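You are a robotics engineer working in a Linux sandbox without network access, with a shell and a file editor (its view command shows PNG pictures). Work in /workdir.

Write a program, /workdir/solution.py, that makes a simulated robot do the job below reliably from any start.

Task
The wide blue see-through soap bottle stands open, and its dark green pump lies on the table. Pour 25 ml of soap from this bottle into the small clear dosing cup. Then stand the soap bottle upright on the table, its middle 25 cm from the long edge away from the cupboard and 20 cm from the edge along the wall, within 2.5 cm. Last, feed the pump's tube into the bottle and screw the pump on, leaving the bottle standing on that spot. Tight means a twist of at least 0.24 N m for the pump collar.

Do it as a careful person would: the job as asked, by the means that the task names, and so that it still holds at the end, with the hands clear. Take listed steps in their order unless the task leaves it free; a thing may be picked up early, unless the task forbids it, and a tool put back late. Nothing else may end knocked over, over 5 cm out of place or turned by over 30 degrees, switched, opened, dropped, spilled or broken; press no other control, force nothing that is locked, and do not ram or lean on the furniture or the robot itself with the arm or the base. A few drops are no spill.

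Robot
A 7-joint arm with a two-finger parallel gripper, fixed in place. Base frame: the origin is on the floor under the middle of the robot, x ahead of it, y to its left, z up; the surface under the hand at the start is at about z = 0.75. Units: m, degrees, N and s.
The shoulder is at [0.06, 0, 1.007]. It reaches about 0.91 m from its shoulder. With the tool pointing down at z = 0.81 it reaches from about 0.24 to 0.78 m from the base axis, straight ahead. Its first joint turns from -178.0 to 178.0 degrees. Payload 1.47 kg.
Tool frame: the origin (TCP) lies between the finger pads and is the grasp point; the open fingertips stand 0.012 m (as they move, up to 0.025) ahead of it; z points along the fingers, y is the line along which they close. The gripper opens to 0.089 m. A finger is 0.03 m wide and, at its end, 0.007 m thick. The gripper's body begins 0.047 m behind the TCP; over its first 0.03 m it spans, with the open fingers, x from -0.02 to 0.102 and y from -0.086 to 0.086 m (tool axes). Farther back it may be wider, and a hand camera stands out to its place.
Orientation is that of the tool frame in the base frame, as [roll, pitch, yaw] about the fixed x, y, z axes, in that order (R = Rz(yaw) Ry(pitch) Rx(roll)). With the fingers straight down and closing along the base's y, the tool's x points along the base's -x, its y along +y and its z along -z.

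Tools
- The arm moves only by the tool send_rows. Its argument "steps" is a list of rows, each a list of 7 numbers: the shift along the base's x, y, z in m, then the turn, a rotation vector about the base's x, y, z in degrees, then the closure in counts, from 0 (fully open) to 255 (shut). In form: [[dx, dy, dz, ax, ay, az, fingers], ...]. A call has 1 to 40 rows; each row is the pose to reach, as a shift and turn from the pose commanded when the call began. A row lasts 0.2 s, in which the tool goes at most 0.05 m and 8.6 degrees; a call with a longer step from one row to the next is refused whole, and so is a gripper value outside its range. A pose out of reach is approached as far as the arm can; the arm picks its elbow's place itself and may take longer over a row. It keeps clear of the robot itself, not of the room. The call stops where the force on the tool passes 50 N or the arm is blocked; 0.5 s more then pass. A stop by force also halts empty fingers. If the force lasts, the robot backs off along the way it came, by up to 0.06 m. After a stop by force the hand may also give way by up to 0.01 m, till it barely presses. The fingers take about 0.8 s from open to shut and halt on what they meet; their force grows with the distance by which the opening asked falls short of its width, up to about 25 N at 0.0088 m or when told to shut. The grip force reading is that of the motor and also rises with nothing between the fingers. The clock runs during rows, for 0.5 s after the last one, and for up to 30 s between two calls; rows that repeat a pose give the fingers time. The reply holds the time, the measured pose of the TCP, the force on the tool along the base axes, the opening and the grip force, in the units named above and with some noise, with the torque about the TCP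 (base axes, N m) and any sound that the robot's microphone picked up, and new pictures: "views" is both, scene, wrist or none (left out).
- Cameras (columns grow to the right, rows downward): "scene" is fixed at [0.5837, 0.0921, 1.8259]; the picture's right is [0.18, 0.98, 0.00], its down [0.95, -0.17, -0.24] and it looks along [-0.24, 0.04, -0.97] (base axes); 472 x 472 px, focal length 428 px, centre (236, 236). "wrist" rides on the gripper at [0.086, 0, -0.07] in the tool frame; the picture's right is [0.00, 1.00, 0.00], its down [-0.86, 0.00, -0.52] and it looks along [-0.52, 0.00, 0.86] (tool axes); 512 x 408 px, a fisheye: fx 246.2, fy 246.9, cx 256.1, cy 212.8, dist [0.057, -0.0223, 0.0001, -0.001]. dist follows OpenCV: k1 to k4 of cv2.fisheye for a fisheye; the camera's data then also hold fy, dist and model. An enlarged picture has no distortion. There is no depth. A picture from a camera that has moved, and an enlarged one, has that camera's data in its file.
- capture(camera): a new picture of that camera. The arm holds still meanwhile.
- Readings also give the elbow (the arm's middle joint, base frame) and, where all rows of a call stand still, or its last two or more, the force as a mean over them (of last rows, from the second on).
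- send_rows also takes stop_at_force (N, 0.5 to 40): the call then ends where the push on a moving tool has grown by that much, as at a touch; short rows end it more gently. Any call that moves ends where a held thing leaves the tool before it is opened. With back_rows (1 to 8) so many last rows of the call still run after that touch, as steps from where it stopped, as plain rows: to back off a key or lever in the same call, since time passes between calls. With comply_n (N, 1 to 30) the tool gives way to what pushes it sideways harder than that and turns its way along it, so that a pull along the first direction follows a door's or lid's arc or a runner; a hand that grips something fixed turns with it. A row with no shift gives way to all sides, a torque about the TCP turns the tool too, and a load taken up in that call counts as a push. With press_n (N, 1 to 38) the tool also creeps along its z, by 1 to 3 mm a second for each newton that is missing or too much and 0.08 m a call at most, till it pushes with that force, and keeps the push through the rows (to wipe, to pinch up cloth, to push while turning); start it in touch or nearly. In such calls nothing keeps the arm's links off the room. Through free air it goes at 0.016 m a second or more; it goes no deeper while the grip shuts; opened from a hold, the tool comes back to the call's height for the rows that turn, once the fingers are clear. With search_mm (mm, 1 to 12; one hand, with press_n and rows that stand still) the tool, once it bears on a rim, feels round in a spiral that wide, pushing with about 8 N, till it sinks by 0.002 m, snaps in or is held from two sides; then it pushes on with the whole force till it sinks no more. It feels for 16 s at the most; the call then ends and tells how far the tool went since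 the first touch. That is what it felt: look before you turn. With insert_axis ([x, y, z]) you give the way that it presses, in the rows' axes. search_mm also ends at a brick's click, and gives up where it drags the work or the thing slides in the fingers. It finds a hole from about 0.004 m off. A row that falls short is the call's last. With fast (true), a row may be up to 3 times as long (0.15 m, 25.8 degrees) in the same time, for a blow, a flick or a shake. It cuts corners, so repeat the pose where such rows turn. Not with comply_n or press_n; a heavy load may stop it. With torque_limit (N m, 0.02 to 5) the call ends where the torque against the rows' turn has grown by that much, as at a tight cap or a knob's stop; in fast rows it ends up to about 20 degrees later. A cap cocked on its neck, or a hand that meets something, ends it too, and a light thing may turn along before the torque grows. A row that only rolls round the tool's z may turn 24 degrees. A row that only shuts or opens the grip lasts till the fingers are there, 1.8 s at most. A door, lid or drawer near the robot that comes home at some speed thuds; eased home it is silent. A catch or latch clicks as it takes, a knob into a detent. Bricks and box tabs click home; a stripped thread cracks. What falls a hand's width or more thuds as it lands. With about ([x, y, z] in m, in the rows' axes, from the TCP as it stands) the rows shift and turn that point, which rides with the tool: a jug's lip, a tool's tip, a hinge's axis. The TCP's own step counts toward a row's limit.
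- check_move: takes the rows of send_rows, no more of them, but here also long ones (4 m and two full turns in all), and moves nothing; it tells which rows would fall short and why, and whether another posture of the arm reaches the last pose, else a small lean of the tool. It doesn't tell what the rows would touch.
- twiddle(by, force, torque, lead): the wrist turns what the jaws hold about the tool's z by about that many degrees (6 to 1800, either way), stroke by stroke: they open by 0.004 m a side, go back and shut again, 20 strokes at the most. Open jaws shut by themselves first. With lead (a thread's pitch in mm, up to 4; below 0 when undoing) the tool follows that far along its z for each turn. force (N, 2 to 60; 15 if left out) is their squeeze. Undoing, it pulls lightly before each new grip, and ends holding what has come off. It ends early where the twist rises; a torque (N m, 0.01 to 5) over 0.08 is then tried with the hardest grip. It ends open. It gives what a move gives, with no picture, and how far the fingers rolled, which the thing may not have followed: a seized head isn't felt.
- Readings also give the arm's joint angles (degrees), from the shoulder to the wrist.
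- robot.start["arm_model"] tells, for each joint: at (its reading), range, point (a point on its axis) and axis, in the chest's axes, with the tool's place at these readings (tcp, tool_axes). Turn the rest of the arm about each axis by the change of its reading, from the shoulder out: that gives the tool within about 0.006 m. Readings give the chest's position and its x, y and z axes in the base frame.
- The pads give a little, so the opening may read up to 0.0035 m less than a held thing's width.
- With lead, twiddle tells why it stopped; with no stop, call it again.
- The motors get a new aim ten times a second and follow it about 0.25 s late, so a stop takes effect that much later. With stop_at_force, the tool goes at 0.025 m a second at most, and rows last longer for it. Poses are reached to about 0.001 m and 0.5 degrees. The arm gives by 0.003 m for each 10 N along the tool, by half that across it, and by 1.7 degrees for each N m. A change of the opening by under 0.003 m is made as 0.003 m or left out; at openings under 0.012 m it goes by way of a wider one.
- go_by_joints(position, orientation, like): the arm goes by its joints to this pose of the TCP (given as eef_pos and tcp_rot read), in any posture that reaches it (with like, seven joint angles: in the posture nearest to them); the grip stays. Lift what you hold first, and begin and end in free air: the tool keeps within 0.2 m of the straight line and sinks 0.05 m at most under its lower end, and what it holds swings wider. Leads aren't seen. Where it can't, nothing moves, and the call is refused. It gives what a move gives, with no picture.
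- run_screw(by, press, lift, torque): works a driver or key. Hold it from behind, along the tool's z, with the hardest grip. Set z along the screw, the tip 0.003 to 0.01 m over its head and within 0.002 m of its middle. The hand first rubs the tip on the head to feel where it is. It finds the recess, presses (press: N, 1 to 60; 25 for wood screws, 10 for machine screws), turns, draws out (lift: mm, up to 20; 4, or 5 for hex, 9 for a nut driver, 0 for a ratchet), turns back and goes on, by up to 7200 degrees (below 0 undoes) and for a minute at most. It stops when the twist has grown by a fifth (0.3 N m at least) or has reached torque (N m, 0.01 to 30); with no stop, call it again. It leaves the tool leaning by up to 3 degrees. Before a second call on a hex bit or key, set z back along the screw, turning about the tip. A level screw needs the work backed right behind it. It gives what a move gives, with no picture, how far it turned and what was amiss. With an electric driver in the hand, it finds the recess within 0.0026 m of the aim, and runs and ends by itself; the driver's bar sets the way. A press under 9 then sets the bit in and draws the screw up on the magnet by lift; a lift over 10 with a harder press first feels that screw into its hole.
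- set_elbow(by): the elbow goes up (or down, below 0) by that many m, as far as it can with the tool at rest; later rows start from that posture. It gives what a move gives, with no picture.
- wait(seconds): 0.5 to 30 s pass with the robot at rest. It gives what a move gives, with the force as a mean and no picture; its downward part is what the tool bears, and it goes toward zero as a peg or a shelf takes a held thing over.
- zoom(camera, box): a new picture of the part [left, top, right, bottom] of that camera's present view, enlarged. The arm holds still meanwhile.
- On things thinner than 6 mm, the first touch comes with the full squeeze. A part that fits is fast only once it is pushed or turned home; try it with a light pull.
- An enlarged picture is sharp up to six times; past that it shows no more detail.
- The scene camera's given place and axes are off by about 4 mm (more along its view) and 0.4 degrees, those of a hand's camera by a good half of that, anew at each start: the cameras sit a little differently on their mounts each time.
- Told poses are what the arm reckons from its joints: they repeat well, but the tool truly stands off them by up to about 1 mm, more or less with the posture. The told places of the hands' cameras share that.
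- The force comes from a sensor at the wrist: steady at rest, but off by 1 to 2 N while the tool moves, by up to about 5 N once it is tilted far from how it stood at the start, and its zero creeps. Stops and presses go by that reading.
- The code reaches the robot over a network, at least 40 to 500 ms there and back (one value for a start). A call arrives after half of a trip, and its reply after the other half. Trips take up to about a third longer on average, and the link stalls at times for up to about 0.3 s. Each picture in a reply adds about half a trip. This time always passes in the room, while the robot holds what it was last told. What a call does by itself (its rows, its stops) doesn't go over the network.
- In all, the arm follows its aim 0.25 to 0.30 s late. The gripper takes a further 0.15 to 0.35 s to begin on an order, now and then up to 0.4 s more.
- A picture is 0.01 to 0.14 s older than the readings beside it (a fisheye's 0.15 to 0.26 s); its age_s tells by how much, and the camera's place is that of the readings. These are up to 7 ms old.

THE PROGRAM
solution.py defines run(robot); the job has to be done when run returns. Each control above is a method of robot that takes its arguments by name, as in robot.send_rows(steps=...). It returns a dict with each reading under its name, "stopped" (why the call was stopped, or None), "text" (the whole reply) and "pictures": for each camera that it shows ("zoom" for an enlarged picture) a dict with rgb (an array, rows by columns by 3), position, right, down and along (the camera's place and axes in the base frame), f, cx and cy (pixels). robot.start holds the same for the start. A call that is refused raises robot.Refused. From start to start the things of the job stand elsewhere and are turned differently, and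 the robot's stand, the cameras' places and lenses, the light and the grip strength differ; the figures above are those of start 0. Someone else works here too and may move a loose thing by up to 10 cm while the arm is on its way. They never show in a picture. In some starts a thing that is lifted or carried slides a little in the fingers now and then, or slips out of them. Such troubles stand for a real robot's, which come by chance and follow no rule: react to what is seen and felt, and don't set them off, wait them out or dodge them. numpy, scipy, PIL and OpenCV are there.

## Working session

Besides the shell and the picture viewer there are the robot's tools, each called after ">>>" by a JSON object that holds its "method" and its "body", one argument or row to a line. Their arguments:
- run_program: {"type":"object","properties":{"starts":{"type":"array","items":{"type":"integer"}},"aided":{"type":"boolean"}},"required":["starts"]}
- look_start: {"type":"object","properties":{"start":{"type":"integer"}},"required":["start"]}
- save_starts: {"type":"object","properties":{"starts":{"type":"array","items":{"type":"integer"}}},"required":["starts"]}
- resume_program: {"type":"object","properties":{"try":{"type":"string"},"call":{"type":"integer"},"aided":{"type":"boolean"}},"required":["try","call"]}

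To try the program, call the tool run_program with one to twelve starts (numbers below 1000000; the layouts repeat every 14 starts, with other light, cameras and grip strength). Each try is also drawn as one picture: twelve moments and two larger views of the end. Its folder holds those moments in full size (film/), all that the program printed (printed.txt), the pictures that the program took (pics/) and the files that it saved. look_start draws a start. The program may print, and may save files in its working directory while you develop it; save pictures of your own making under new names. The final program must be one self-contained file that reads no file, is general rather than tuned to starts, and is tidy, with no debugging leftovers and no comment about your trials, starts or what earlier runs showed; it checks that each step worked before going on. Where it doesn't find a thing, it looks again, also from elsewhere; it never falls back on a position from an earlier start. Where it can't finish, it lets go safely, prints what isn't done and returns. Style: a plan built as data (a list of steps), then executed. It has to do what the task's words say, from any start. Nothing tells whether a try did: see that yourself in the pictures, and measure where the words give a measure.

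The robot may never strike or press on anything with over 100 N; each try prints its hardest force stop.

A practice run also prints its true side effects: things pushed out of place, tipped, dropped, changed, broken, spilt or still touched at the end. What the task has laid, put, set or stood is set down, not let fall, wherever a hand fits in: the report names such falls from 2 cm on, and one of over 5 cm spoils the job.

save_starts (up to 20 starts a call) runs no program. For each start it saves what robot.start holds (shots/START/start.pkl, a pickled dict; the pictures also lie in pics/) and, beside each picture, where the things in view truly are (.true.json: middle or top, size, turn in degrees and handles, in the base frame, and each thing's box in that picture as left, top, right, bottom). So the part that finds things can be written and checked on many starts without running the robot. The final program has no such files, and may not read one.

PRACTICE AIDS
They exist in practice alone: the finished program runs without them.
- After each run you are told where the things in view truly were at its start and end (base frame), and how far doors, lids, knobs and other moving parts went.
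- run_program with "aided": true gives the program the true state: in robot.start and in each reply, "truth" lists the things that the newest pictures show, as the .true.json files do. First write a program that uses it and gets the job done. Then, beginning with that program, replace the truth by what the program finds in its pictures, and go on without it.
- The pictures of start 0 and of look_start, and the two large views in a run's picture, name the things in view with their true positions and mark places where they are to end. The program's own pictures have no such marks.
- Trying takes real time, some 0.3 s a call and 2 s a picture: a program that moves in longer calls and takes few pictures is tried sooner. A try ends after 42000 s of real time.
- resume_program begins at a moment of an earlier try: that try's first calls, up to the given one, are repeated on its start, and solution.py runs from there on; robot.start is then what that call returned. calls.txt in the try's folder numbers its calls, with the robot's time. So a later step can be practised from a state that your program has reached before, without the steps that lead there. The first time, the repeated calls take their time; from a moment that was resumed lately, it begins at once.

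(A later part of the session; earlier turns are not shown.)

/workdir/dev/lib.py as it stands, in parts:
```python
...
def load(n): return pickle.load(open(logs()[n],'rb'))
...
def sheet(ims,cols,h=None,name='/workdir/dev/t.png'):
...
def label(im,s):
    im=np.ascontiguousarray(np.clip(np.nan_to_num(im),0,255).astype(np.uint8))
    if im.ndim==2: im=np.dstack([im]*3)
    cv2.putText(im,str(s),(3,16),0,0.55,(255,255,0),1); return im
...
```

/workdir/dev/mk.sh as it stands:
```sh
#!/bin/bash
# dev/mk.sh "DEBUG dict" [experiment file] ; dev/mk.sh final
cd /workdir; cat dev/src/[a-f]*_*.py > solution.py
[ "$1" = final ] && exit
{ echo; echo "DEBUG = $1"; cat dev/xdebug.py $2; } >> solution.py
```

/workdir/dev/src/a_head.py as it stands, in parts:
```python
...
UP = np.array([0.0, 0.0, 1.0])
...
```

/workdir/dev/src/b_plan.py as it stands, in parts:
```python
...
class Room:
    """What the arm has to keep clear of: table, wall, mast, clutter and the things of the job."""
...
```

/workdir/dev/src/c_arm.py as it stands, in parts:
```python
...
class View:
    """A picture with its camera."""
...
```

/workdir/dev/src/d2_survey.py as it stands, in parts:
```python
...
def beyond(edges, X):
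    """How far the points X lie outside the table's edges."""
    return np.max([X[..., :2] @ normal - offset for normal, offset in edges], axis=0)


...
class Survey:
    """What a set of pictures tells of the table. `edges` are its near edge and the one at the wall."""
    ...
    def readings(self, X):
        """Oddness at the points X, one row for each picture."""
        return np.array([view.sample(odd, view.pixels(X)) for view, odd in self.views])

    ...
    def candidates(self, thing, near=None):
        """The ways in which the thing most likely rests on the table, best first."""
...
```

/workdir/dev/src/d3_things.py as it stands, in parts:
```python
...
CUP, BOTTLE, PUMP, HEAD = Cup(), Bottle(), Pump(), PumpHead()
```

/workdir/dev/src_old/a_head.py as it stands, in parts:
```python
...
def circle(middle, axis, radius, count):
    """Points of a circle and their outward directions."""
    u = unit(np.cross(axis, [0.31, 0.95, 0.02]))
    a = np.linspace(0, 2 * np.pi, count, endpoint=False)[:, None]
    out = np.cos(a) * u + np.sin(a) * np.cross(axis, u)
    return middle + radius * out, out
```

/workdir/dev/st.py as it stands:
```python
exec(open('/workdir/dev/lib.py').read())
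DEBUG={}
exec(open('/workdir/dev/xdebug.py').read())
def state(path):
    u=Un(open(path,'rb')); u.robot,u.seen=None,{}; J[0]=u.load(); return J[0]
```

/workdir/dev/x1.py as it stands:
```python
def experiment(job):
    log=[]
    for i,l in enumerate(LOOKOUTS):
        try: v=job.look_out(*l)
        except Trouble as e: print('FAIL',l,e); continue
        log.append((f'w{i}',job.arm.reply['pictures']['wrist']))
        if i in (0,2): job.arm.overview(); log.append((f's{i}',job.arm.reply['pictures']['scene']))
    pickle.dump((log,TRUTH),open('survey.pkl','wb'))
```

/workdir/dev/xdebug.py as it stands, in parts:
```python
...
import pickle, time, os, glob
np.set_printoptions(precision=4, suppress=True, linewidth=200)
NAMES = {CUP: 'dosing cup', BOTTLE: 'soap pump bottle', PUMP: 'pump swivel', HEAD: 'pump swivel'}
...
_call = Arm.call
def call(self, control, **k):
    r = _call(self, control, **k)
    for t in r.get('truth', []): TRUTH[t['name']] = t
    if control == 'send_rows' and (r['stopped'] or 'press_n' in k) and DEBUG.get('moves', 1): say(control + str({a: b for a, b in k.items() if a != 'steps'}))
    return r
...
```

>>> {"method": "run_program", "body": {
  "starts": [14,15,16,17,18,19,20],
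  "aided": true
}}

```text
start 14: the program crashed; ended at 2 s after 2 calls; force stops 0; side effects: none; picture: runs/016_start14/film.png
truly, at the start (base frame, m): soap pump bottle middle [0.389, 0.142, 0.817], turned 77.0 degrees; dosing cup middle [0.328, -0.102, 0.774], turned 143.0 degrees; table top top [0.7, 0.025, 0.75], turned 0.0 degrees; jar lid middle [0.59, -0.15, 0.779], turned 0.0 degrees
truly, at the end (base frame, m): soap pump bottle middle [0.389, 0.142, 0.817], turned 77.0 degrees; dosing cup middle [0.328, -0.102, 0.774], turned 143.0 degrees; table top top [0.7, 0.025, 0.75], turned 0.0 degrees; white spray button middle [0.556, 0.496, 0.859], slid to -0.0 (shut 0.0, open 0.005); spray hood middle [0.556, 0.496, 0.856], turned -25.0 degrees; spray top middle [0.556, 0.496, 0.803], turned -25.0 degrees; blue spray button middle [0.617, 0.486, 0.874], slid to -0.0 (shut 0.0, open 0.005)
truly, parts that move: white spray button slides from 0 (shut) to 5 (open) mm: -0 at the start, -0 to -0 on the way, -0 at the end; blue spray button slides from 0 (shut) to 5 (open) mm: -0 at the start, -0 to -0 on the way, -0 at the end
Traceback (most recent call last):
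  File "solution.py", line 1274, in run
    if 'experiment' in globals(): return experiment(job)
                                         ~~~~~~~~~~^^^^^
  File "solution.py", line 1287, in experiment
    log.append((f'w{i}',job.arm.reply['pictures']['wrist']))
                        ~~~~~~~~~~~~~~~~~~~~~~~~~^^^^^^^^^
KeyError: 'wrist'

start 15: the program crashed; ended at 2 s after 2 calls; force stops 0; side effects: none; picture: runs/016_start15/film.png
truly, at the start (base frame, m): soap pump bottle middle [0.567, -0.013, 0.817], turned 37.0 degrees; dosing cup middle [0.381, 0.006, 0.774], turned 122.0 degrees
truly, at the end (base frame, m): soap pump bottle middle [0.567, -0.013, 0.817], turned 37.0 degrees; dosing cup middle [0.381, 0.006, 0.774], turned 122.0 degrees
Traceback (most recent call last):
  File "solution.py", line 1274, in run
    if 'experiment' in globals(): return experiment(job)
                                         ~~~~~~~~~~^^^^^
  File "solution.py", line 1287, in experiment
    log.append((f'w{i}',job.arm.reply['pictures']['wrist']))
                        ~~~~~~~~~~~~~~~~~~~~~~~~~^^^^^^^^^
KeyError: 'wrist'

start 16: the program crashed; ended at 2 s after 2 calls; force stops 0; side effects: none; picture: runs/016_start16/film.png
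truly, at the start (base frame, m): soap pump bottle middle [0.521, 0.189, 0.817], turned -136.0 degrees; dosing cup middle [0.529, 0.003, 0.774], turned 134.0 degrees; table top top [0.75, 0.025, 0.75], turned 0.0 degrees; white spray button middle [0.623, 0.496, 0.859], slid to -0.0 (shut 0.0, open 0.005); spray hood middle [0.623, 0.496, 0.856], turned -25.0 degrees; spray top middle [0.623, 0.496, 0.803], turned -25.0 degrees; slim spray bottle middle [0.623, 0.496, 0.795], turned -25.0 degrees
truly, at the end (base frame, m): soap pump bottle middle [0.521, 0.189, 0.817], turned -136.0 degrees; dosing cup middle [0.529, 0.003, 0.774], turned 134.0 degrees; table top top [0.75, 0.025, 0.75], turned 0.0 degrees
truly, parts that move: white spray button slides from 0 (shut) to 5 (open) mm: -0 at the start, -0 to -0 on the way, -0 at the end
Traceback (most recent call last):
  File "solution.py", line 1274, in run
    if 'experiment' in globals(): return experiment(job)
                                         ~~~~~~~~~~^^^^^
  File "solution.py", line 1287, in experiment
    log.append((f'w{i}',job.arm.reply['pictures']['wrist']))
                        ~~~~~~~~~~~~~~~~~~~~~~~~~^^^^^^^^^
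KeyError: 'wrist'

start 17: the program crashed; ended at 1 s after 2 calls; force stops 0; side effects: none; picture: runs/016_start17/film.png
truly, at the start (base frame, m): soap pump bottle middle [0.397, 0.227, 0.817], turned -99.0 degrees; dosing cup middle [0.481, 0.243, 0.774], turned -113.0 degrees; table top top [0.75, -0.025, 0.75], turned 0.0 degrees
truly, at the end (base frame, m): soap pump bottle middle [0.397, 0.227, 0.817], turned -99.0 degrees; dosing cup middle [0.481, 0.243, 0.774], turned -113.0 degrees; table top top [0.75, -0.025, 0.75], turned 0.0 degrees
Traceback (most recent call last):
  File "solution.py", line 1274, in run
    if 'experiment' in globals(): return experiment(job)
                                         ~~~~~~~~~~^^^^^
  File "solution.py", line 1287, in experiment
    log.append((f'w{i}',job.arm.reply['pictures']['wrist']))
                        ~~~~~~~~~~~~~~~~~~~~~~~~~^^^^^^^^^
KeyError: 'wrist'

start 18: the program crashed; ended at 3 s after 2 calls; force stops 0; side effects: none; picture: runs/016_start18/film.png
truly, at the start (base frame, m): soap pump bottle middle [0.541, 0.112, 0.817], turned -10.0 degrees; dosing cup middle [0.416, -0.035, 0.774], turned -1.0 degrees; table top top [0.7, -0.075, 0.75], turned 0.0 degrees; white spray button middle [0.699, 0.281, 0.859], slid to -0.0 (shut 0.0, open 0.005); spray hood middle [0.699, 0.281, 0.856], turned -25.0 degrees; pump collar middle [0.654, 0.189, 0.771], turned 0.0 degrees; spray top middle [0.699, 0.281, 0.803], turned -25.0 degrees; pump swivel middle [0.653, 0.122, 0.763], turned to -0.0 degrees (shut 0.0, open 360.0); soap pump middle [0.656, 0.101, 0.76], slid to -0.0 (shut 0.0, open 0.011); blue spray button middle [0.761, 0.271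, 0.874], slid to -0.0 (shut 0.0, open 0.005); slim spray bottle middle [0.699, 0.281, 0.795], turned -25.0 degrees; spray top middle [0.761, 0.271, 0.811], turned 20.0 degrees
truly, at the end (base frame, m): soap pump bottle middle [0.541, 0.112, 0.817], turned -10.0 degrees; dosing cup middle [0.416, -0.035, 0.774], turned -1.0 degrees; table top top [0.7, -0.075, 0.75], turned 0.0 degrees
truly, parts that move: white spray button slides from 0 (shut) to 5 (open) mm: -0 at the start, -0 to -0 on the way, -0 at the end; pump swivel turns from 0 (shut) to 360 (open) degrees: -0 at the start, -0 to -0 on the way, -0 at the end; soap pump slides from 0 (shut) to 11 (open) mm: -0 at the start, -0 to -0 on the way, -0 at the end; blue spray button slides from 0 (shut) to 5 (open) mm: -0 at the start, -0 to -0 on the way, -0 at the end
Traceback (most recent call last):
  File "solution.py", line 1274, in run
    if 'experiment' in globals(): return experiment(job)
                                         ~~~~~~~~~~^^^^^
  File "solution.py", line 1287, in experiment
    log.append((f'w{i}',job.arm.reply['pictures']['wrist']))
                        ~~~~~~~~~~~~~~~~~~~~~~~~~^^^^^^^^^
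KeyError: 'wrist'

start 19: the program crashed; ended at 2 s after 2 calls; force stops 0; side effects: none; picture: runs/016_start19/film.png
truly, at the start (base frame, m): soap pump bottle middle [0.665, 0.468, 0.817], turned -41.0 degrees; dosing cup middle [0.467, -0.096, 0.774], turned 68.0 degrees; table top top [0.7, -0.025, 0.75], turned 0.0 degrees
truly, at the end (base frame, m): soap pump bottle middle [0.665, 0.468, 0.817], turned -41.0 degrees; dosing cup middle [0.467, -0.096, 0.774], turned 68.0 degrees; table top top [0.7, -0.025, 0.75], turned 0.0 degrees
Traceback (most recent call last):
  File "solution.py", line 1274, in run
    if 'experiment' in globals(): return experiment(job)
                                         ~~~~~~~~~~^^^^^
  File "solution.py", line 1287, in experiment
    log.append((f'w{i}',job.arm.reply['pictures']['wrist']))
                        ~~~~~~~~~~~~~~~~~~~~~~~~~^^^^^^^^^
KeyError: 'wrist'

start 20: the program crashed; ended at 2 s after 2 calls; force stops 0; side effects: none; picture: runs/016_start20/film.png
truly, at the start (base frame, m): soap pump bottle middle [0.41, 0.057, 0.817], turned 158.0 degrees; dosing cup middle [0.506, 0.082, 0.774], turned 87.0 degrees; table top top [0.75, -0.025, 0.75], turned 0.0 degrees
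truly, at the end (base frame, m): soap pump bottle middle [0.41, 0.057, 0.817], turned 158.0 degrees; dosing cup middle [0.506, 0.082, 0.774], turned 87.0 degrees; table top top [0.75, -0.025, 0.75], turned 0.0 degrees
Traceback (most recent call last):
  File "solution.py", line 1274, in run
    if 'experiment' in globals(): return experiment(job)
                                         ~~~~~~~~~~^^^^^
  File "solution.py", line 1287, in experiment
    log.append((f'w{i}',job.arm.reply['pictures']['wrist']))
                        ~~~~~~~~~~~~~~~~~~~~~~~~~^^^^^^^^^
KeyError: 'wrist'
```

>>> {"method": "run_program", "body": {
  "starts": [21,22,23,24,25,26,27],
  "aided": true
}}

```text
start 21: the program crashed; ended at 2 s after 2 calls; force stops 0; side effects: none; picture: runs/017_start21/film.png
truly, at the start (base frame, m): soap pump bottle middle [0.615, 0.453, 0.817], turned 126.0 degrees; dosing cup middle [0.469, 0.05, 0.774], turned -58.0 degrees; table top top [0.7, 0.025, 0.75], turned 0.0 degrees
truly, at the end (base frame, m): soap pump bottle middle [0.615, 0.453, 0.817], turned 126.0 degrees; dosing cup middle [0.469, 0.05, 0.774], turned -58.0 degrees; table top top [0.7, 0.025, 0.75], turned 0.0 degrees
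Traceback (most recent call last):
  File "solution.py", line 1274, in run
    if 'experiment' in globals(): return experiment(job)
                                         ~~~~~~~~~~^^^^^
  File "solution.py", line 1287, in experiment
    log.append((f'w{i}',job.arm.reply['pictures']['wrist']))
                        ~~~~~~~~~~~~~~~~~~~~~~~~~^^^^^^^^^
KeyError: 'wrist'

start 22: the program crashed; ended at 2 s after 2 calls; force stops 0; side effects: none; picture: runs/017_start22/film.png
truly, at the start (base frame, m): soap pump bottle middle [0.31, 0.141, 0.817], turned -148.0 degrees; dosing cup middle [0.268, 0.007, 0.774], turned -152.0 degrees; table top top [0.7, -0.025, 0.75], turned 0.0 degrees
truly, at the end (base frame, m): soap pump bottle middle [0.31, 0.141, 0.817], turned -148.0 degrees; dosing cup middle [0.268, 0.007, 0.774], turned -152.0 degrees; table top top [0.7, -0.025, 0.75], turned 0.0 degrees
Traceback (most recent call last):
  File "solution.py", line 1274, in run
    if 'experiment' in globals(): return experiment(job)
                                         ~~~~~~~~~~^^^^^
  File "solution.py", line 1287, in experiment
    log.append((f'w{i}',job.arm.reply['pictures']['wrist']))
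                        ~~~~~~~~~~~~~~~~~~~~~~~~~^^^^^^^^^
KeyError: 'wrist'

start 23: the program crashed; ended at 3 s after 2 calls; force stops 0; side effects: none; picture: runs/017_start23/film.png
truly, at the start (base frame, m): soap pump bottle middle [0.577, 0.412, 0.817], turned 158.0 degrees; dosing cup middle [0.755, 0.079, 0.774], turned -37.0 degrees; table top top [0.7, 0.025, 0.75], turned 0.0 degrees
truly, at the end (base frame, m): soap pump bottle middle [0.577, 0.412, 0.817], turned 158.0 degrees; dosing cup middle [0.755, 0.079, 0.774], turned -37.0 degrees; table top top [0.7, 0.025, 0.75], turned 0.0 degrees
Traceback (most recent call last):
  File "solution.py", line 1274, in run
    if 'experiment' in globals(): return experiment(job)
                                         ~~~~~~~~~~^^^^^
  File "solution.py", line 1287, in experiment
    log.append((f'w{i}',job.arm.reply['pictures']['wrist']))
                        ~~~~~~~~~~~~~~~~~~~~~~~~~^^^^^^^^^
KeyError: 'wrist'

start 24: the program crashed; ended at 1 s after 2 calls; force stops 0; side effects: none; picture: runs/017_start24/film.png
truly, at the start (base frame, m): soap pump bottle middle [0.319, 0.225, 0.817], turned 84.0 degrees; dosing cup middle [0.395, 0.117, 0.774], turned -160.0 degrees; pump collar middle [0.654, 0.239, 0.771], turned 0.0 degrees; soap pump middle [0.656, 0.151, 0.76], slid to -0.0 (shut 0.0, open 0.011)
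truly, at the end (base frame, m): soap pump bottle middle [0.319, 0.225, 0.817], turned 84.0 degrees; dosing cup middle [0.395, 0.117, 0.774], turned -160.0 degrees; table top top [0.7, -0.025, 0.75], turned 0.0 degrees
truly, parts that move: soap pump slides from 0 (shut) to 11 (open) mm: -0 at the start, -0 to -0 on the way, -0 at the end
Traceback (most recent call last):
  File "solution.py", line 1274, in run
    if 'experiment' in globals(): return experiment(job)
                                         ~~~~~~~~~~^^^^^
  File "solution.py", line 1287, in experiment
    log.append((f'w{i}',job.arm.reply['pictures']['wrist']))
                        ~~~~~~~~~~~~~~~~~~~~~~~~~^^^^^^^^^
KeyError: 'wrist'

start 25: the program crashed; ended at 8 s after 4 calls; force stops 0; side effects: none; picture: runs/017_start25/film.png
truly, at the start (base frame, m): soap pump bottle middle [0.471, 0.085, 0.817], turned 4.0 degrees; dosing cup middle [0.288, -0.186, 0.774], turned -100.0 degrees; table top top [0.7, -0.025, 0.75], turned 0.0 degrees; bottle cap middle [0.6, -0.33, 0.831], turned -85.0 degrees; jar lid middle [0.59, -0.2, 0.779], turned 0.0 degrees; travel jar middle [0.59, -0.2, 0.766], turned 0.0 degrees; medium travel bottle middle [0.6, -0.33, 0.793], turned -85.0 degrees; bottle cap middle [0.69, -0.335, 0.831], turned -95.0 degrees; medium travel bottle middle [0.69, -0.335, 0.793], turned -95.0 degrees; sponge middle [0.72, -0.2, 0.766]
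truly, at the end (base frame, m): soap pump bottle middle [0.471, 0.085, 0.817], turned 4.0 degrees; dosing cup middle [0.288, -0.186, 0.774], turned -100.0 degrees; table top top [0.7, -0.025, 0.75], turned 0.0 degrees
truly, parts that move: soap pump slides from 0 (shut) to 11 (open) mm: -0 at the start, -0 to -0 on the way, -0 at the end; pump swivel turns from 0 (shut) to 360 (open) degrees: -0 at the start, -0 to -0 on the way, -0 at the end; white spray button slides from 0 (shut) to 5 (open) mm: -0 at the start, -0 to -0 on the way, -0 at the end; blue spray button slides from 0 (shut) to 5 (open) mm: -0 at the start, -0 to -0 on the way, -0 at the end
Traceback (most recent call last):
  File "solution.py", line 1274, in run
    if 'experiment' in globals(): return experiment(job)
                                         ~~~~~~~~~~^^^^^
  File "solution.py", line 1287, in experiment
    log.append((f'w{i}',job.arm.reply['pictures']['wrist']))
                        ~~~~~~~~~~~~~~~~~~~~~~~~~^^^^^^^^^
KeyError: 'wrist'

start 26: the program crashed; ended at 10 s after 5 calls; force stops 0; side effects: none; picture: runs/017_start26/film.png
truly, at the start (base frame, m): soap pump bottle middle [0.393, 0.07, 0.817], turned 81.0 degrees; dosing cup middle [0.678, -0.079, 0.774], turned -80.0 degrees; table top top [0.7, -0.025, 0.75], turned 0.0 degrees; jar lid middle [0.59, -0.2, 0.779], turned 0.0 degrees; bottle cap middle [0.6, -0.33, 0.831], turned -85.0 degrees; medium travel bottle middle [0.6, -0.33, 0.793], turned -85.0 degrees; sponge middle [0.72, -0.2, 0.766]; soap pump middle [0.656, 0.151, 0.76], slid to -0.0 (shut 0.0, open 0.011)
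truly, at the end (base frame, m): soap pump bottle middle [0.393, 0.07, 0.817], turned 81.0 degrees; dosing cup middle [0.678, -0.079, 0.774], turned -80.0 degrees; table top top [0.7, -0.025, 0.75], turned 0.0 degrees
truly, parts that move: soap pump slides from 0 (shut) to 11 (open) mm: -0 at the start, -0 to -0 on the way, -0 at the end; white spray button slides from 0 (shut) to 5 (open) mm: -0 at the start, -0 to -0 on the way, -0 at the end; pump swivel turns from 0 (shut) to 360 (open) degrees: -0 at the start, -0 to -0 on the way, -0 at the end; blue spray button slides from 0 (shut) to 5 (open) mm: -0 at the start, -0 to -0 on the way, -0 at the end
Traceback (most recent call last):
  File "solution.py", line 1274, in run
    if 'experiment' in globals(): return experiment(job)
                                         ~~~~~~~~~~^^^^^
  File "solution.py", line 1287, in experiment
    log.append((f'w{i}',job.arm.reply['pictures']['wrist']))
                        ~~~~~~~~~~~~~~~~~~~~~~~~~^^^^^^^^^
KeyError: 'wrist'

start 27: the program crashed; ended at 4 s after 3 calls; force stops 0; side effects: none; picture: runs/017_start27/film.png
truly, at the start (base frame, m): soap pump bottle middle [0.276, 0.19, 0.817], turned 125.0 degrees; dosing cup middle [0.519, 0.0, 0.774], turned 113.0 degrees; table top top [0.7, 0.025, 0.75], turned 0.0 degrees; jar lid middle [0.59, -0.15, 0.779], turned 0.0 degrees; travel jar middle [0.59, -0.15, 0.766], turned 0.0 degrees; bottle cap middle [0.6, -0.28, 0.831], turned -85.0 degrees
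truly, at the end (base frame, m): soap pump bottle middle [0.276, 0.19, 0.817], turned 125.0 degrees; dosing cup middle [0.519, 0.0, 0.774], turned 113.0 degrees
Traceback (most recent call last):
  File "solution.py", line 1274, in run
    if 'experiment' in globals(): return experiment(job)
                                         ~~~~~~~~~~^^^^^
  File "solution.py", line 1287, in experiment
    log.append((f'w{i}',job.arm.reply['pictures']['wrist']))
                        ~~~~~~~~~~~~~~~~~~~~~~~~~^^^^^^^^^
KeyError: 'wrist'
```

```bash
cd /workdir && rm -rf runs/016_* runs/017_* && python3 - <<'E'
def sub(f,a,b):
    s=open(f).read(); assert a in s,(f,a); open(f,'w').write(s.replace(a,b,1))
X='dev/xdebug.py'
sub(X,"np.set_printoptions(","""import builtins
LAST = [None]
def print(*a):
    if __name__ == '__main__': return builtins.print(*a)
    with open('log.txt', 'a') as f: builtins.print(*a, file=f)
    if not str(a[0]).startswith((' ', '==')): builtins.print(*a)
np.set_printoptions(""")
sub(X,"    r = _call(self, control, **k)\n","    r = LAST[0] = _call(self, control, **k)\n")
E
sed -i "s/job.arm.reply\['pictures'\]/LAST[0]['pictures']/g" dev/x1.py; dev/mk.sh "dict()" dev/x1.py; python3 -c "import solution"; wc -l dev/src/*
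```

```text
   90 dev/src/a_head.py
  182 dev/src/b_plan.py
  162 dev/src/c_arm.py
  107 dev/src/d1_fit.py
   78 dev/src/d2_survey.py
  123 dev/src/d3_things.py
  193 dev/src/e1_hand.py
  216 dev/src/e2_job.py
   45 dev/src/f_plan.py
 1196 total
```

>>> {"method": "run_program", "body": {
  "starts": [14],
  "aided": true
}}

```text
start 14: the program ran to its end; ended at 30 s after 25 calls; force stops 0; side effects: none; picture: runs/018_start14/film.png
truly, at the start (base frame, m): soap pump bottle middle [0.389, 0.142, 0.817], turned 77.0 degrees; dosing cup middle [0.328, -0.102, 0.774], turned 143.0 degrees; table top top [0.7, 0.025, 0.75], turned 0.0 degrees; jar lid middle [0.59, -0.15, 0.779], turned 0.0 degrees
truly, at the end (base frame, m): soap pump bottle middle [0.389, 0.142, 0.817], turned 77.0 degrees; dosing cup middle [0.328, -0.102, 0.774], turned 143.0 degrees; table top top [0.7, 0.025, 0.75], turned 0.0 degrees; bottle cap middle [0.69, -0.285, 0.831], turned -95.0 degrees; bottle cap middle [0.6, -0.28, 0.831], turned -85.0 degrees; medium travel bottle middle [0.69, -0.285, 0.793], turned -95.0 degrees; medium travel bottle middle [0.6, -0.28, 0.793], turned -85.0 degrees; jar lid middle [0.59, -0.15, 0.779], turned 0.0 degrees; sponge middle [0.72, -0.15, 0.766]; travel jar middle [0.59, -0.15, 0.766], turned 0.0 degrees; funnel middle [0.795, -0.27, 0.787], turned 110.0 degrees; mixing cup middle [0.785, -0.395, 0.8], turned 0.0 degrees
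truly, parts that move: white spray button slides from 0 (shut) to 5 (open) mm: -0 at the start, -0 to -0 on the way, -0 at the end; blue spray button slides from 0 (shut) to 5 (open) mm: -0 at the start, -0 to -0 on the way, -0 at the end; soap pump slides from 0 (shut) to 11 (open) mm: -0 at the start, -0 to -0 on the way, -0 at the end
```

>>> {"method": "run_program", "body": {
  "starts": [15,17,18,19,22,23,25,26,27],
  "aided": true
}}

```text
start 15: the program ran to its end; ended at 33 s after 25 calls; force stops 0; side effects: none; picture: runs/019_start15/film.png
truly, at the start (base frame, m): soap pump bottle middle [0.567, -0.013, 0.817], turned 37.0 degrees; dosing cup middle [0.381, 0.006, 0.774], turned 122.0 degrees
truly, at the end (base frame, m): soap pump bottle middle [0.567, -0.013, 0.817], turned 37.0 degrees; dosing cup middle [0.381, 0.006, 0.774], turned 122.0 degrees; table top top [0.7, -0.075, 0.75], turned 0.0 degrees; bottle cap middle [0.69, -0.385, 0.831], turned -95.0 degrees; jar lid middle [0.59, -0.25, 0.779], turned 0.0 degrees; sponge middle [0.72, -0.25, 0.766]; travel jar middle [0.59, -0.25, 0.766], turned 0.0 degrees; medium travel bottle middle [0.69, -0.385, 0.793], turned -95.0 degrees; medium travel bottle middle [0.6, -0.38, 0.793], turned -85.0 degrees; funnel middle [0.795, -0.37, 0.787], turned 110.0 degrees
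truly, parts that move: white spray button slides from 0 (shut) to 5 (open) mm: -0 at the start, -0 to -0 on the way, -0 at the end; pump swivel turns from 0 (shut) to 360 (open) degrees: -0 at the start, -0 to -0 on the way, -0 at the end; soap pump slides from 0 (shut) to 11 (open) mm: -0 at the start, -0 to -0 on the way, -0 at the end; blue spray button slides from 0 (shut) to 5 (open) mm: -0 at the start, -0 to -0 on the way, -0 at the end

start 17: the program ran to its end; ended at 29 s after 25 calls; force stops 0; side effects: none; picture: runs/019_start17/film.png
truly, at the start (base frame, m): soap pump bottle middle [0.397, 0.227, 0.817], turned -99.0 degrees; dosing cup middle [0.481, 0.243, 0.774], turned -113.0 degrees; table top top [0.75, -0.025, 0.75], turned 0.0 degrees
truly, at the end (base frame, m): soap pump bottle middle [0.397, 0.227, 0.817], turned -99.0 degrees; dosing cup middle [0.481, 0.243, 0.774], turned -113.0 degrees; table top top [0.75, -0.025, 0.75], turned 0.0 degrees; bottle cap middle [0.65, -0.33, 0.831], turned -85.0 degrees; bottle cap middle [0.74, -0.335, 0.831], turned -95.0 degrees; jar lid middle [0.64, -0.2, 0.779], turned 0.0 degrees; medium travel bottle middle [0.65, -0.33, 0.793], turned -85.0 degrees; travel jar middle [0.64, -0.2, 0.766], turned 0.0 degrees; medium travel bottle middle [0.74, -0.335, 0.793], turned -95.0 degrees; sponge middle [0.77, -0.2, 0.766]; funnel middle [0.845, -0.32, 0.787], turned 110.0 degrees
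truly, parts that move: white spray button slides from 0 (shut) to 5 (open) mm: -0 at the start, -0 to -0 on the way, -0 at the end; blue spray button slides from 0 (shut) to 5 (open) mm: -0 at the start, -0 to -0 on the way, -0 at the end; pump swivel turns from 0 (shut) to 360 (open) degrees: -0 at the start, -0 to -0 on the way, -0 at the end; soap pump slides from 0 (shut) to 11 (open) mm: -0 at the start, -0 to -0 on the way, -0 at the end

start 18: the program ran to its end; ended at 35 s after 25 calls; force stops 0; side effects: none; picture: runs/019_start18/film.png
truly, at the start (base frame, m): soap pump bottle middle [0.541, 0.112, 0.817], turned -10.0 degrees; dosing cup middle [0.416, -0.035, 0.774], turned -1.0 degrees; table top top [0.7, -0.075, 0.75], turned 0.0 degrees; white spray button middle [0.699, 0.281, 0.859], slid to -0.0 (shut 0.0, open 0.005); spray hood middle [0.699, 0.281, 0.856], turned -25.0 degrees; pump collar middle [0.654, 0.189, 0.771], turned 0.0 degrees; spray top middle [0.699, 0.281, 0.803], turned -25.0 degrees; pump swivel middle [0.653, 0.122, 0.763], turned to -0.0 degrees (shut 0.0, open 360.0); soap pump middle [0.656, 0.101, 0.76], slid to -0.0 (shut 0.0, open 0.011); blue spray button middle [0.761, 0.271, 0.874], slid to -0.0 (shut 0.0, open 0.005); slim spray bottle middle [0.699, 0.281, 0.795], turned -25.0 degrees; spray top middle [0.761, 0.271, 0.811], turned 20.0 degrees
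truly, at the end (base frame, m): soap pump bottle middle [0.541, 0.112, 0.817], turned -10.0 degrees; dosing cup middle [0.416, -0.035, 0.774], turned -1.0 degrees; table top top [0.7, -0.075, 0.75], turned 0.0 degrees; bottle cap middle [0.69, -0.385, 0.831], turned -95.0 degrees; jar lid middle [0.59, -0.25, 0.779], turned 0.0 degrees; sponge middle [0.72, -0.25, 0.766]; travel jar middle [0.59, -0.25, 0.766], turned 0.0 degrees; medium travel bottle middle [0.69, -0.385, 0.793], turned -95.0 degrees; medium travel bottle middle [0.6, -0.38, 0.793], turned -85.0 degrees; funnel middle [0.795, -0.37, 0.787], turned 110.0 degrees
truly, parts that move: white spray button slides from 0 (shut) to 5 (open) mm: -0 at the start, -0 to -0 on the way, -0 at the end; pump swivel turns from 0 (shut) to 360 (open) degrees: -0 at the start, -0 to -0 on the way, -0 at the end; soap pump slides from 0 (shut) to 11 (open) mm: -0 at the start, -0 to -0 on the way, -0 at the end; blue spray button slides from 0 (shut) to 5 (open) mm: -0 at the start, -0 to -0 on the way, -0 at the end

start 19: the program ran to its end; ended at 32 s after 25 calls; force stops 0; side effects: none; picture: runs/019_start19/film.png
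truly, at the start (base frame, m): soap pump bottle middle [0.665, 0.468, 0.817], turned -41.0 degrees; dosing cup middle [0.467, -0.096, 0.774], turned 68.0 degrees; table top top [0.7, -0.025, 0.75], turned 0.0 degrees
truly, at the end (base frame, m): soap pump bottle middle [0.665, 0.468, 0.817], turned -41.0 degrees; dosing cup middle [0.467, -0.096, 0.774], turned 68.0 degrees; table top top [0.7, -0.025, 0.75], turned 0.0 degrees; bottle cap middle [0.69, -0.335, 0.831], turned -95.0 degrees; bottle cap middle [0.6, -0.33, 0.831], turned -85.0 degrees; jar lid middle [0.59, -0.2, 0.779], turned 0.0 degrees; sponge middle [0.72, -0.2, 0.766]; medium travel bottle middle [0.69, -0.335, 0.793], turned -95.0 degrees; medium travel bottle middle [0.6, -0.33, 0.793], turned -85.0 degrees; funnel middle [0.795, -0.32, 0.787], turned 110.0 degrees; mixing cup middle [0.785, -0.445, 0.8], turned 0.0 degrees
truly, parts that move: soap pump slides from 0 (shut) to 11 (open) mm: -0 at the start, -0 to -0 on the way, -0 at the end; pump swivel turns from 0 (shut) to 360 (open) degrees: -0 at the start, -0 to -0 on the way, -0 at the end; white spray button slides from 0 (shut) to 5 (open) mm: -0 at the start, -0 to -0 on the way, -0 at the end; blue spray button slides from 0 (shut) to 5 (open) mm: -0 at the start, -0 to -0 on the way, -0 at the end

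start 22: the program ran to its end; ended at 36 s after 25 calls; force stops 0; side effects: none; picture: runs/019_start22/film.png
truly, at the start (base frame, m): soap pump bottle middle [0.31, 0.141, 0.817], turned -148.0 degrees; dosing cup middle [0.268, 0.007, 0.774], turned -152.0 degrees; table top top [0.7, -0.025, 0.75], turned 0.0 degrees
truly, at the end (base frame, m): soap pump bottle middle [0.31, 0.141, 0.817], turned -148.0 degrees; dosing cup middle [0.268, 0.007, 0.774], turned -152.0 degrees; table top top [0.7, -0.025, 0.75], turned 0.0 degrees; bottle cap middle [0.69, -0.335, 0.831], turned -95.0 degrees; bottle cap middle [0.6, -0.33, 0.831], turned -85.0 degrees; jar lid middle [0.59, -0.2, 0.779], turned 0.0 degrees; sponge middle [0.72, -0.2, 0.766]; medium travel bottle middle [0.69, -0.335, 0.793], turned -95.0 degrees; medium travel bottle middle [0.6, -0.33, 0.793], turned -85.0 degrees; travel jar middle [0.59, -0.2, 0.766], turned 0.0 degrees; funnel middle [0.795, -0.32, 0.787], turned 110.0 degrees; mixing cup middle [0.785, -0.445, 0.8], turned 0.0 degrees
truly, parts that move: soap pump slides from 0 (shut) to 11 (open) mm: -0 at the start, -0 to -0 on the way, -0 at the end; pump swivel turns from 0 (shut) to 360 (open) degrees: -0 at the start, -0 to -0 on the way, -0 at the end; white spray button slides from 0 (shut) to 5 (open) mm: -0 at the start, -0 to -0 on the way, -0 at the end; blue spray button slides from 0 (shut) to 5 (open) mm: -0 at the start, -0 to -0 on the way, -0 at the end

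start 23: the program ran to its end; ended at 41 s after 25 calls; force stops 0; side effects: none; picture: runs/019_start23/film.png
truly, at the start (base frame, m): soap pump bottle middle [0.577, 0.412, 0.817], turned 158.0 degrees; dosing cup middle [0.755, 0.079, 0.774], turned -37.0 degrees; table top top [0.7, 0.025, 0.75], turned 0.0 degrees
truly, at the end (base frame, m): soap pump bottle middle [0.577, 0.412, 0.817], turned 158.0 degrees; dosing cup middle [0.755, 0.079, 0.774], turned -37.0 degrees; table top top [0.7, 0.025, 0.75], turned 0.0 degrees; bottle cap middle [0.69, -0.285, 0.831], turned -95.0 degrees; bottle cap middle [0.6, -0.28, 0.831], turned -85.0 degrees; medium travel bottle middle [0.69, -0.285, 0.793], turned -95.0 degrees; medium travel bottle middle [0.6, -0.28, 0.793], turned -85.0 degrees; jar lid middle [0.59, -0.15, 0.779], turned 0.0 degrees; sponge middle [0.72, -0.15, 0.766]; travel jar middle [0.59, -0.15, 0.766], turned 0.0 degrees; funnel middle [0.795, -0.27, 0.787], turned 110.0 degrees; mixing cup middle [0.785, -0.395, 0.8], turned 0.0 degrees
truly, parts that move: white spray button slides from 0 (shut) to 5 (open) mm: -0 at the start, -0 to -0 on the way, -0 at the end; blue spray button slides from 0 (shut) to 5 (open) mm: -0 at the start, -0 to -0 on the way, -0 at the end; soap pump slides from 0 (shut) to 11 (open) mm: -0 at the start, -0 to -0 on the way, -0 at the end

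start 25: the program ran to its end; ended at 41 s after 27 calls; force stops 0; side effects: none; picture: runs/019_start25/film.png
truly, at the start (base frame, m): soap pump bottle middle [0.471, 0.085, 0.817], turned 4.0 degrees; dosing cup middle [0.288, -0.186, 0.774], turned -100.0 degrees; table top top [0.7, -0.025, 0.75], turned 0.0 degrees; bottle cap middle [0.6, -0.33, 0.831], turned -85.0 degrees; jar lid middle [0.59, -0.2, 0.779], turned 0.0 degrees; travel jar middle [0.59, -0.2, 0.766], turned 0.0 degrees; medium travel bottle middle [0.6, -0.33, 0.793], turned -85.0 degrees; bottle cap middle [0.69, -0.335, 0.831], turned -95.0 degrees; medium travel bottle middle [0.69, -0.335, 0.793], turned -95.0 degrees; sponge middle [0.72, -0.2, 0.766]
truly, at the end (base frame, m): soap pump bottle middle [0.471, 0.085, 0.817], turned 4.0 degrees; dosing cup middle [0.288, -0.186, 0.774], turned -100.0 degrees; table top top [0.7, -0.025, 0.75], turned 0.0 degrees; bottle cap middle [0.69, -0.335, 0.831], turned -95.0 degrees; bottle cap middle [0.6, -0.33, 0.831], turned -85.0 degrees; jar lid middle [0.59, -0.2, 0.779], turned 0.0 degrees; sponge middle [0.72, -0.2, 0.766]; medium travel bottle middle [0.69, -0.335, 0.793], turned -95.0 degrees; medium travel bottle middle [0.6, -0.33, 0.793], turned -85.0 degrees; travel jar middle [0.59, -0.2, 0.766], turned 0.0 degrees; funnel middle [0.795, -0.32, 0.787], turned 110.0 degrees; mixing cup middle [0.785, -0.445, 0.8], turned 0.0 degrees
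truly, parts that move: soap pump slides from 0 (shut) to 11 (open) mm: -0 at the start, -0 to -0 on the way, -0 at the end; pump swivel turns from 0 (shut) to 360 (open) degrees: -0 at the start, -0 to -0 on the way, -0 at the end; white spray button slides from 0 (shut) to 5 (open) mm: -0 at the start, -0 to -0 on the way, -0 at the end; blue spray button slides from 0 (shut) to 5 (open) mm: -0 at the start, -0 to -0 on the way, -0 at the end

start 26: the program ran to its end; ended at 45 s after 29 calls; force stops 0; side effects: none; picture: runs/019_start26/film.png
truly, at the start (base frame, m): soap pump bottle middle [0.393, 0.07, 0.817], turned 81.0 degrees; dosing cup middle [0.678, -0.079, 0.774], turned -80.0 degrees; table top top [0.7, -0.025, 0.75], turned 0.0 degrees; jar lid middle [0.59, -0.2, 0.779], turned 0.0 degrees; bottle cap middle [0.6, -0.33, 0.831], turned -85.0 degrees; medium travel bottle middle [0.6, -0.33, 0.793], turned -85.0 degrees; sponge middle [0.72, -0.2, 0.766]; soap pump middle [0.656, 0.151, 0.76], slid to -0.0 (shut 0.0, open 0.011)
truly, at the end (base frame, m): soap pump bottle middle [0.393, 0.07, 0.817], turned 81.0 degrees; dosing cup middle [0.678, -0.079, 0.774], turned -80.0 degrees; table top top [0.7, -0.025, 0.75], turned 0.0 degrees; bottle cap middle [0.69, -0.335, 0.831], turned -95.0 degrees; bottle cap middle [0.6, -0.33, 0.831], turned -85.0 degrees; jar lid middle [0.59, -0.2, 0.779], turned 0.0 degrees; sponge middle [0.72, -0.2, 0.766]; medium travel bottle middle [0.69, -0.335, 0.793], turned -95.0 degrees; medium travel bottle middle [0.6, -0.33, 0.793], turned -85.0 degrees; funnel middle [0.795, -0.32, 0.787], turned 110.0 degrees; mixing cup middle [0.785, -0.445, 0.8], turned 0.0 degrees
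truly, parts that move: soap pump slides from 0 (shut) to 11 (open) mm: -0 at the start, -0 to -0 on the way, -0 at the end; white spray button slides from 0 (shut) to 5 (open) mm: -0 at the start, -0 to -0 on the way, -0 at the end; pump swivel turns from 0 (shut) to 360 (open) degrees: -0 at the start, -0 to -0 on the way, -0 at the end; blue spray button slides from 0 (shut) to 5 (open) mm: -0 at the start, -0 to -0 on the way, -0 at the end

start 27: the program ran to its end; ended at 36 s after 26 calls; force stops 0; side effects: none; picture: runs/019_start27/film.png
truly, at the start (base frame, m): soap pump bottle middle [0.276, 0.19, 0.817], turned 125.0 degrees; dosing cup middle [0.519, 0.0, 0.774], turned 113.0 degrees; table top top [0.7, 0.025, 0.75], turned 0.0 degrees; jar lid middle [0.59, -0.15, 0.779], turned 0.0 degrees; travel jar middle [0.59, -0.15, 0.766], turned 0.0 degrees; bottle cap middle [0.6, -0.28, 0.831], turned -85.0 degrees
truly, at the end (base frame, m): soap pump bottle middle [0.276, 0.19, 0.817], turned 125.0 degrees; dosing cup middle [0.519, 0.0, 0.774], turned 113.0 degrees; table top top [0.7, 0.025, 0.75], turned 0.0 degrees; bottle cap middle [0.69, -0.285, 0.831], turned -95.0 degrees; bottle cap middle [0.6, -0.28, 0.831], turned -85.0 degrees; medium travel bottle middle [0.69, -0.285, 0.793], turned -95.0 degrees; medium travel bottle middle [0.6, -0.28, 0.793], turned -85.0 degrees; jar lid middle [0.59, -0.15, 0.779], turned 0.0 degrees; sponge middle [0.72, -0.15, 0.766]; travel jar middle [0.59, -0.15, 0.766], turned 0.0 degrees; funnel middle [0.795, -0.27, 0.787], turned 110.0 degrees; mixing cup middle [0.785, -0.395, 0.8], turned 0.0 degrees
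truly, parts that move: white spray button slides from 0 (shut) to 5 (open) mm: -0 at the start, -0 to -0 on the way, -0 at the end; blue spray button slides from 0 (shut) to 5 (open) mm: -0 at the start, -0 to -0 on the way, -0 at the end; pump swivel turns from 0 (shut) to 360 (open) degrees: -0 at the start, -0 to -0 on the way, -0 at the end; soap pump slides from 0 (shut) to 11 (open) mm: -0 at the start, -0 to -0 on the way, -0 at the end
```

```bash
cd /workdir && cat > dev/v15.py <<'E'
exec(open('/workdir/dev/st.py').read())
def heights(S):
    grid=Room.grid(Room.CELL); ev=[]
    for level in (np.arange(15)+0.5)*Room.CELL:
        odd=np.clip(S.readings(grid+level*UP),0,1)
        n=np.isfinite(odd).sum(0)
        clear=np.nansum(np.clip((0.6-odd)/0.3,0,1),axis=0)
        ev.append(np.where(n>0,np.clip(1-clear,-0.5,1),0))
    c=np.cumsum([np.zeros_like(ev[0]),*ev],axis=0)
    H=np.argmax(c+1e-3*np.arange(16)[:,None,None],axis=0)*Room.CELL
    return np.where(beyond(S.edges,grid)<-0.025,H,0)
ims=[]
for f in sorted(glob.glob('/workdir/runs/01[89]_*/survey.pkl'),key=lambda f:int(f.split('start')[1][:2])):
    log,T=pickle.load(open(f,'rb')); n=f.split('start')[1][:2]
    S=Survey([View(p) for t,p in log]); H=heights(S)
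    im=cv2.resize(cv2.applyColorMap((H/0.15*255).astype(np.uint8),cv2.COLORMAP_JET)[...,::-1],None,fx=3,fy=3,interpolation=0).copy()
    for k,t in T.items():
        if 'centre' in t and k in ('dosing cup','soap pump bottle','slim spray bottle','spray top','travel jar','pump swivel','medium travel bottle','blue spray button'):
            c=(np.array(t['centre'][:2])-Room.LOW[:2])*300+1.5; cv2.circle(im,(int(c[1]),int(c[0])),2,(255,255,255),-1)
    ims.append(label(im,n)); o=[]
    for th in (CUP,BOTTLE,PUMP):
        d=[np.linalg.norm(l.base[:2]-T[NAMES[th]]['centre'][:2]) for l in S.candidates(th)]; o.append(f'{th.name} rank {np.argmin(d)} {min(d)*1000:.0f}')
    print(n,len(log),o)
sheet(ims,3)
E
python3 dev/v15.py
```

```text
Traceback (most recent call last):
  File "/workdir/dev/v15.py", line 22, in <module>
    d=[np.linalg.norm(l.base[:2]-T[NAMES[th]]['centre'][:2]) for l in S.candidates(th)]; o.append(f'{th.name} rank {np.argmin(d)} {min(d)*1000:.0f}')
                                 ~^^^^^^^^^^^
KeyError: 'pump swivel'
```

View /workdir/dev/t.png

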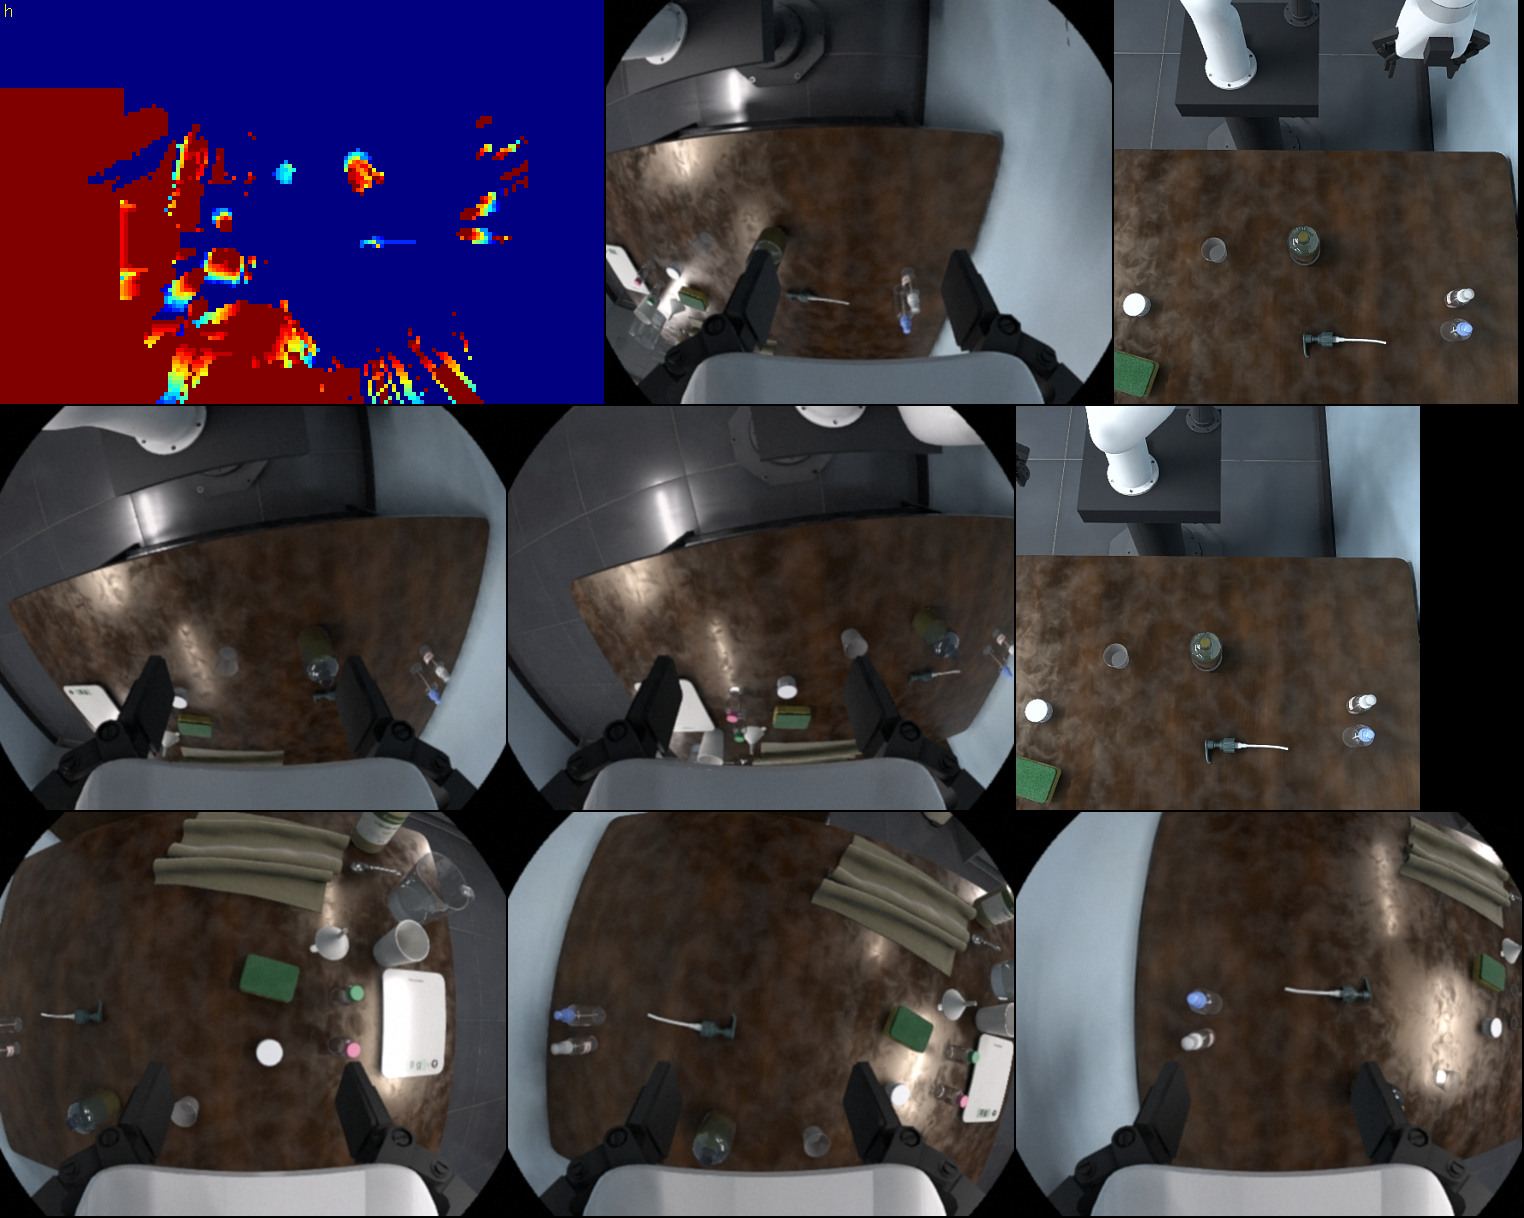

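```bash
cd /workdir && sed -i "s/    S=Survey(\[View(p) for t,p in log\]); H/    tt=T['table top']['top']; T['pump swivel']=dict(centre=[tt[0]-0.047,tt[1]+0.199])\n    S=Survey([View(p) for t,p in log]); H/" dev/v15.py && python3 dev/v15.py
```

```text
14 11 ['dosing cup rank 0 4', 'soap bottle rank 0 2', 'pump rank 0 7']
15 11 ['dosing cup rank 0 1', 'soap bottle rank 0 4', 'pump rank 0 2']
17 11 ['dosing cup rank 0 2', 'soap bottle rank 0 3', 'pump rank 0 2']
18 11 ['dosing cup rank 0 1', 'soap bottle rank 0 3', 'pump rank 0 7']
19 11 ['dosing cup rank 0 2', 'soap bottle rank 0 2', 'pump rank 0 4']
22 11 ['dosing cup rank 0 4', 'soap bottle rank 0 5', 'pump rank 0 4']
23 11 ['dosing cup rank 0 4', 'soap bottle rank 0 4', 'pump rank 0 4']
25 11 ['dosing cup rank 1 2', 'soap bottle rank 0 5', 'pump rank 0 4']
26 11 ['dosing cup rank 1 2', 'soap bottle rank 0 5', 'pump rank 0 5']
27 11 ['dosing cup rank 1 4', 'soap bottle rank 0 8', 'pump rank 0 4']
```

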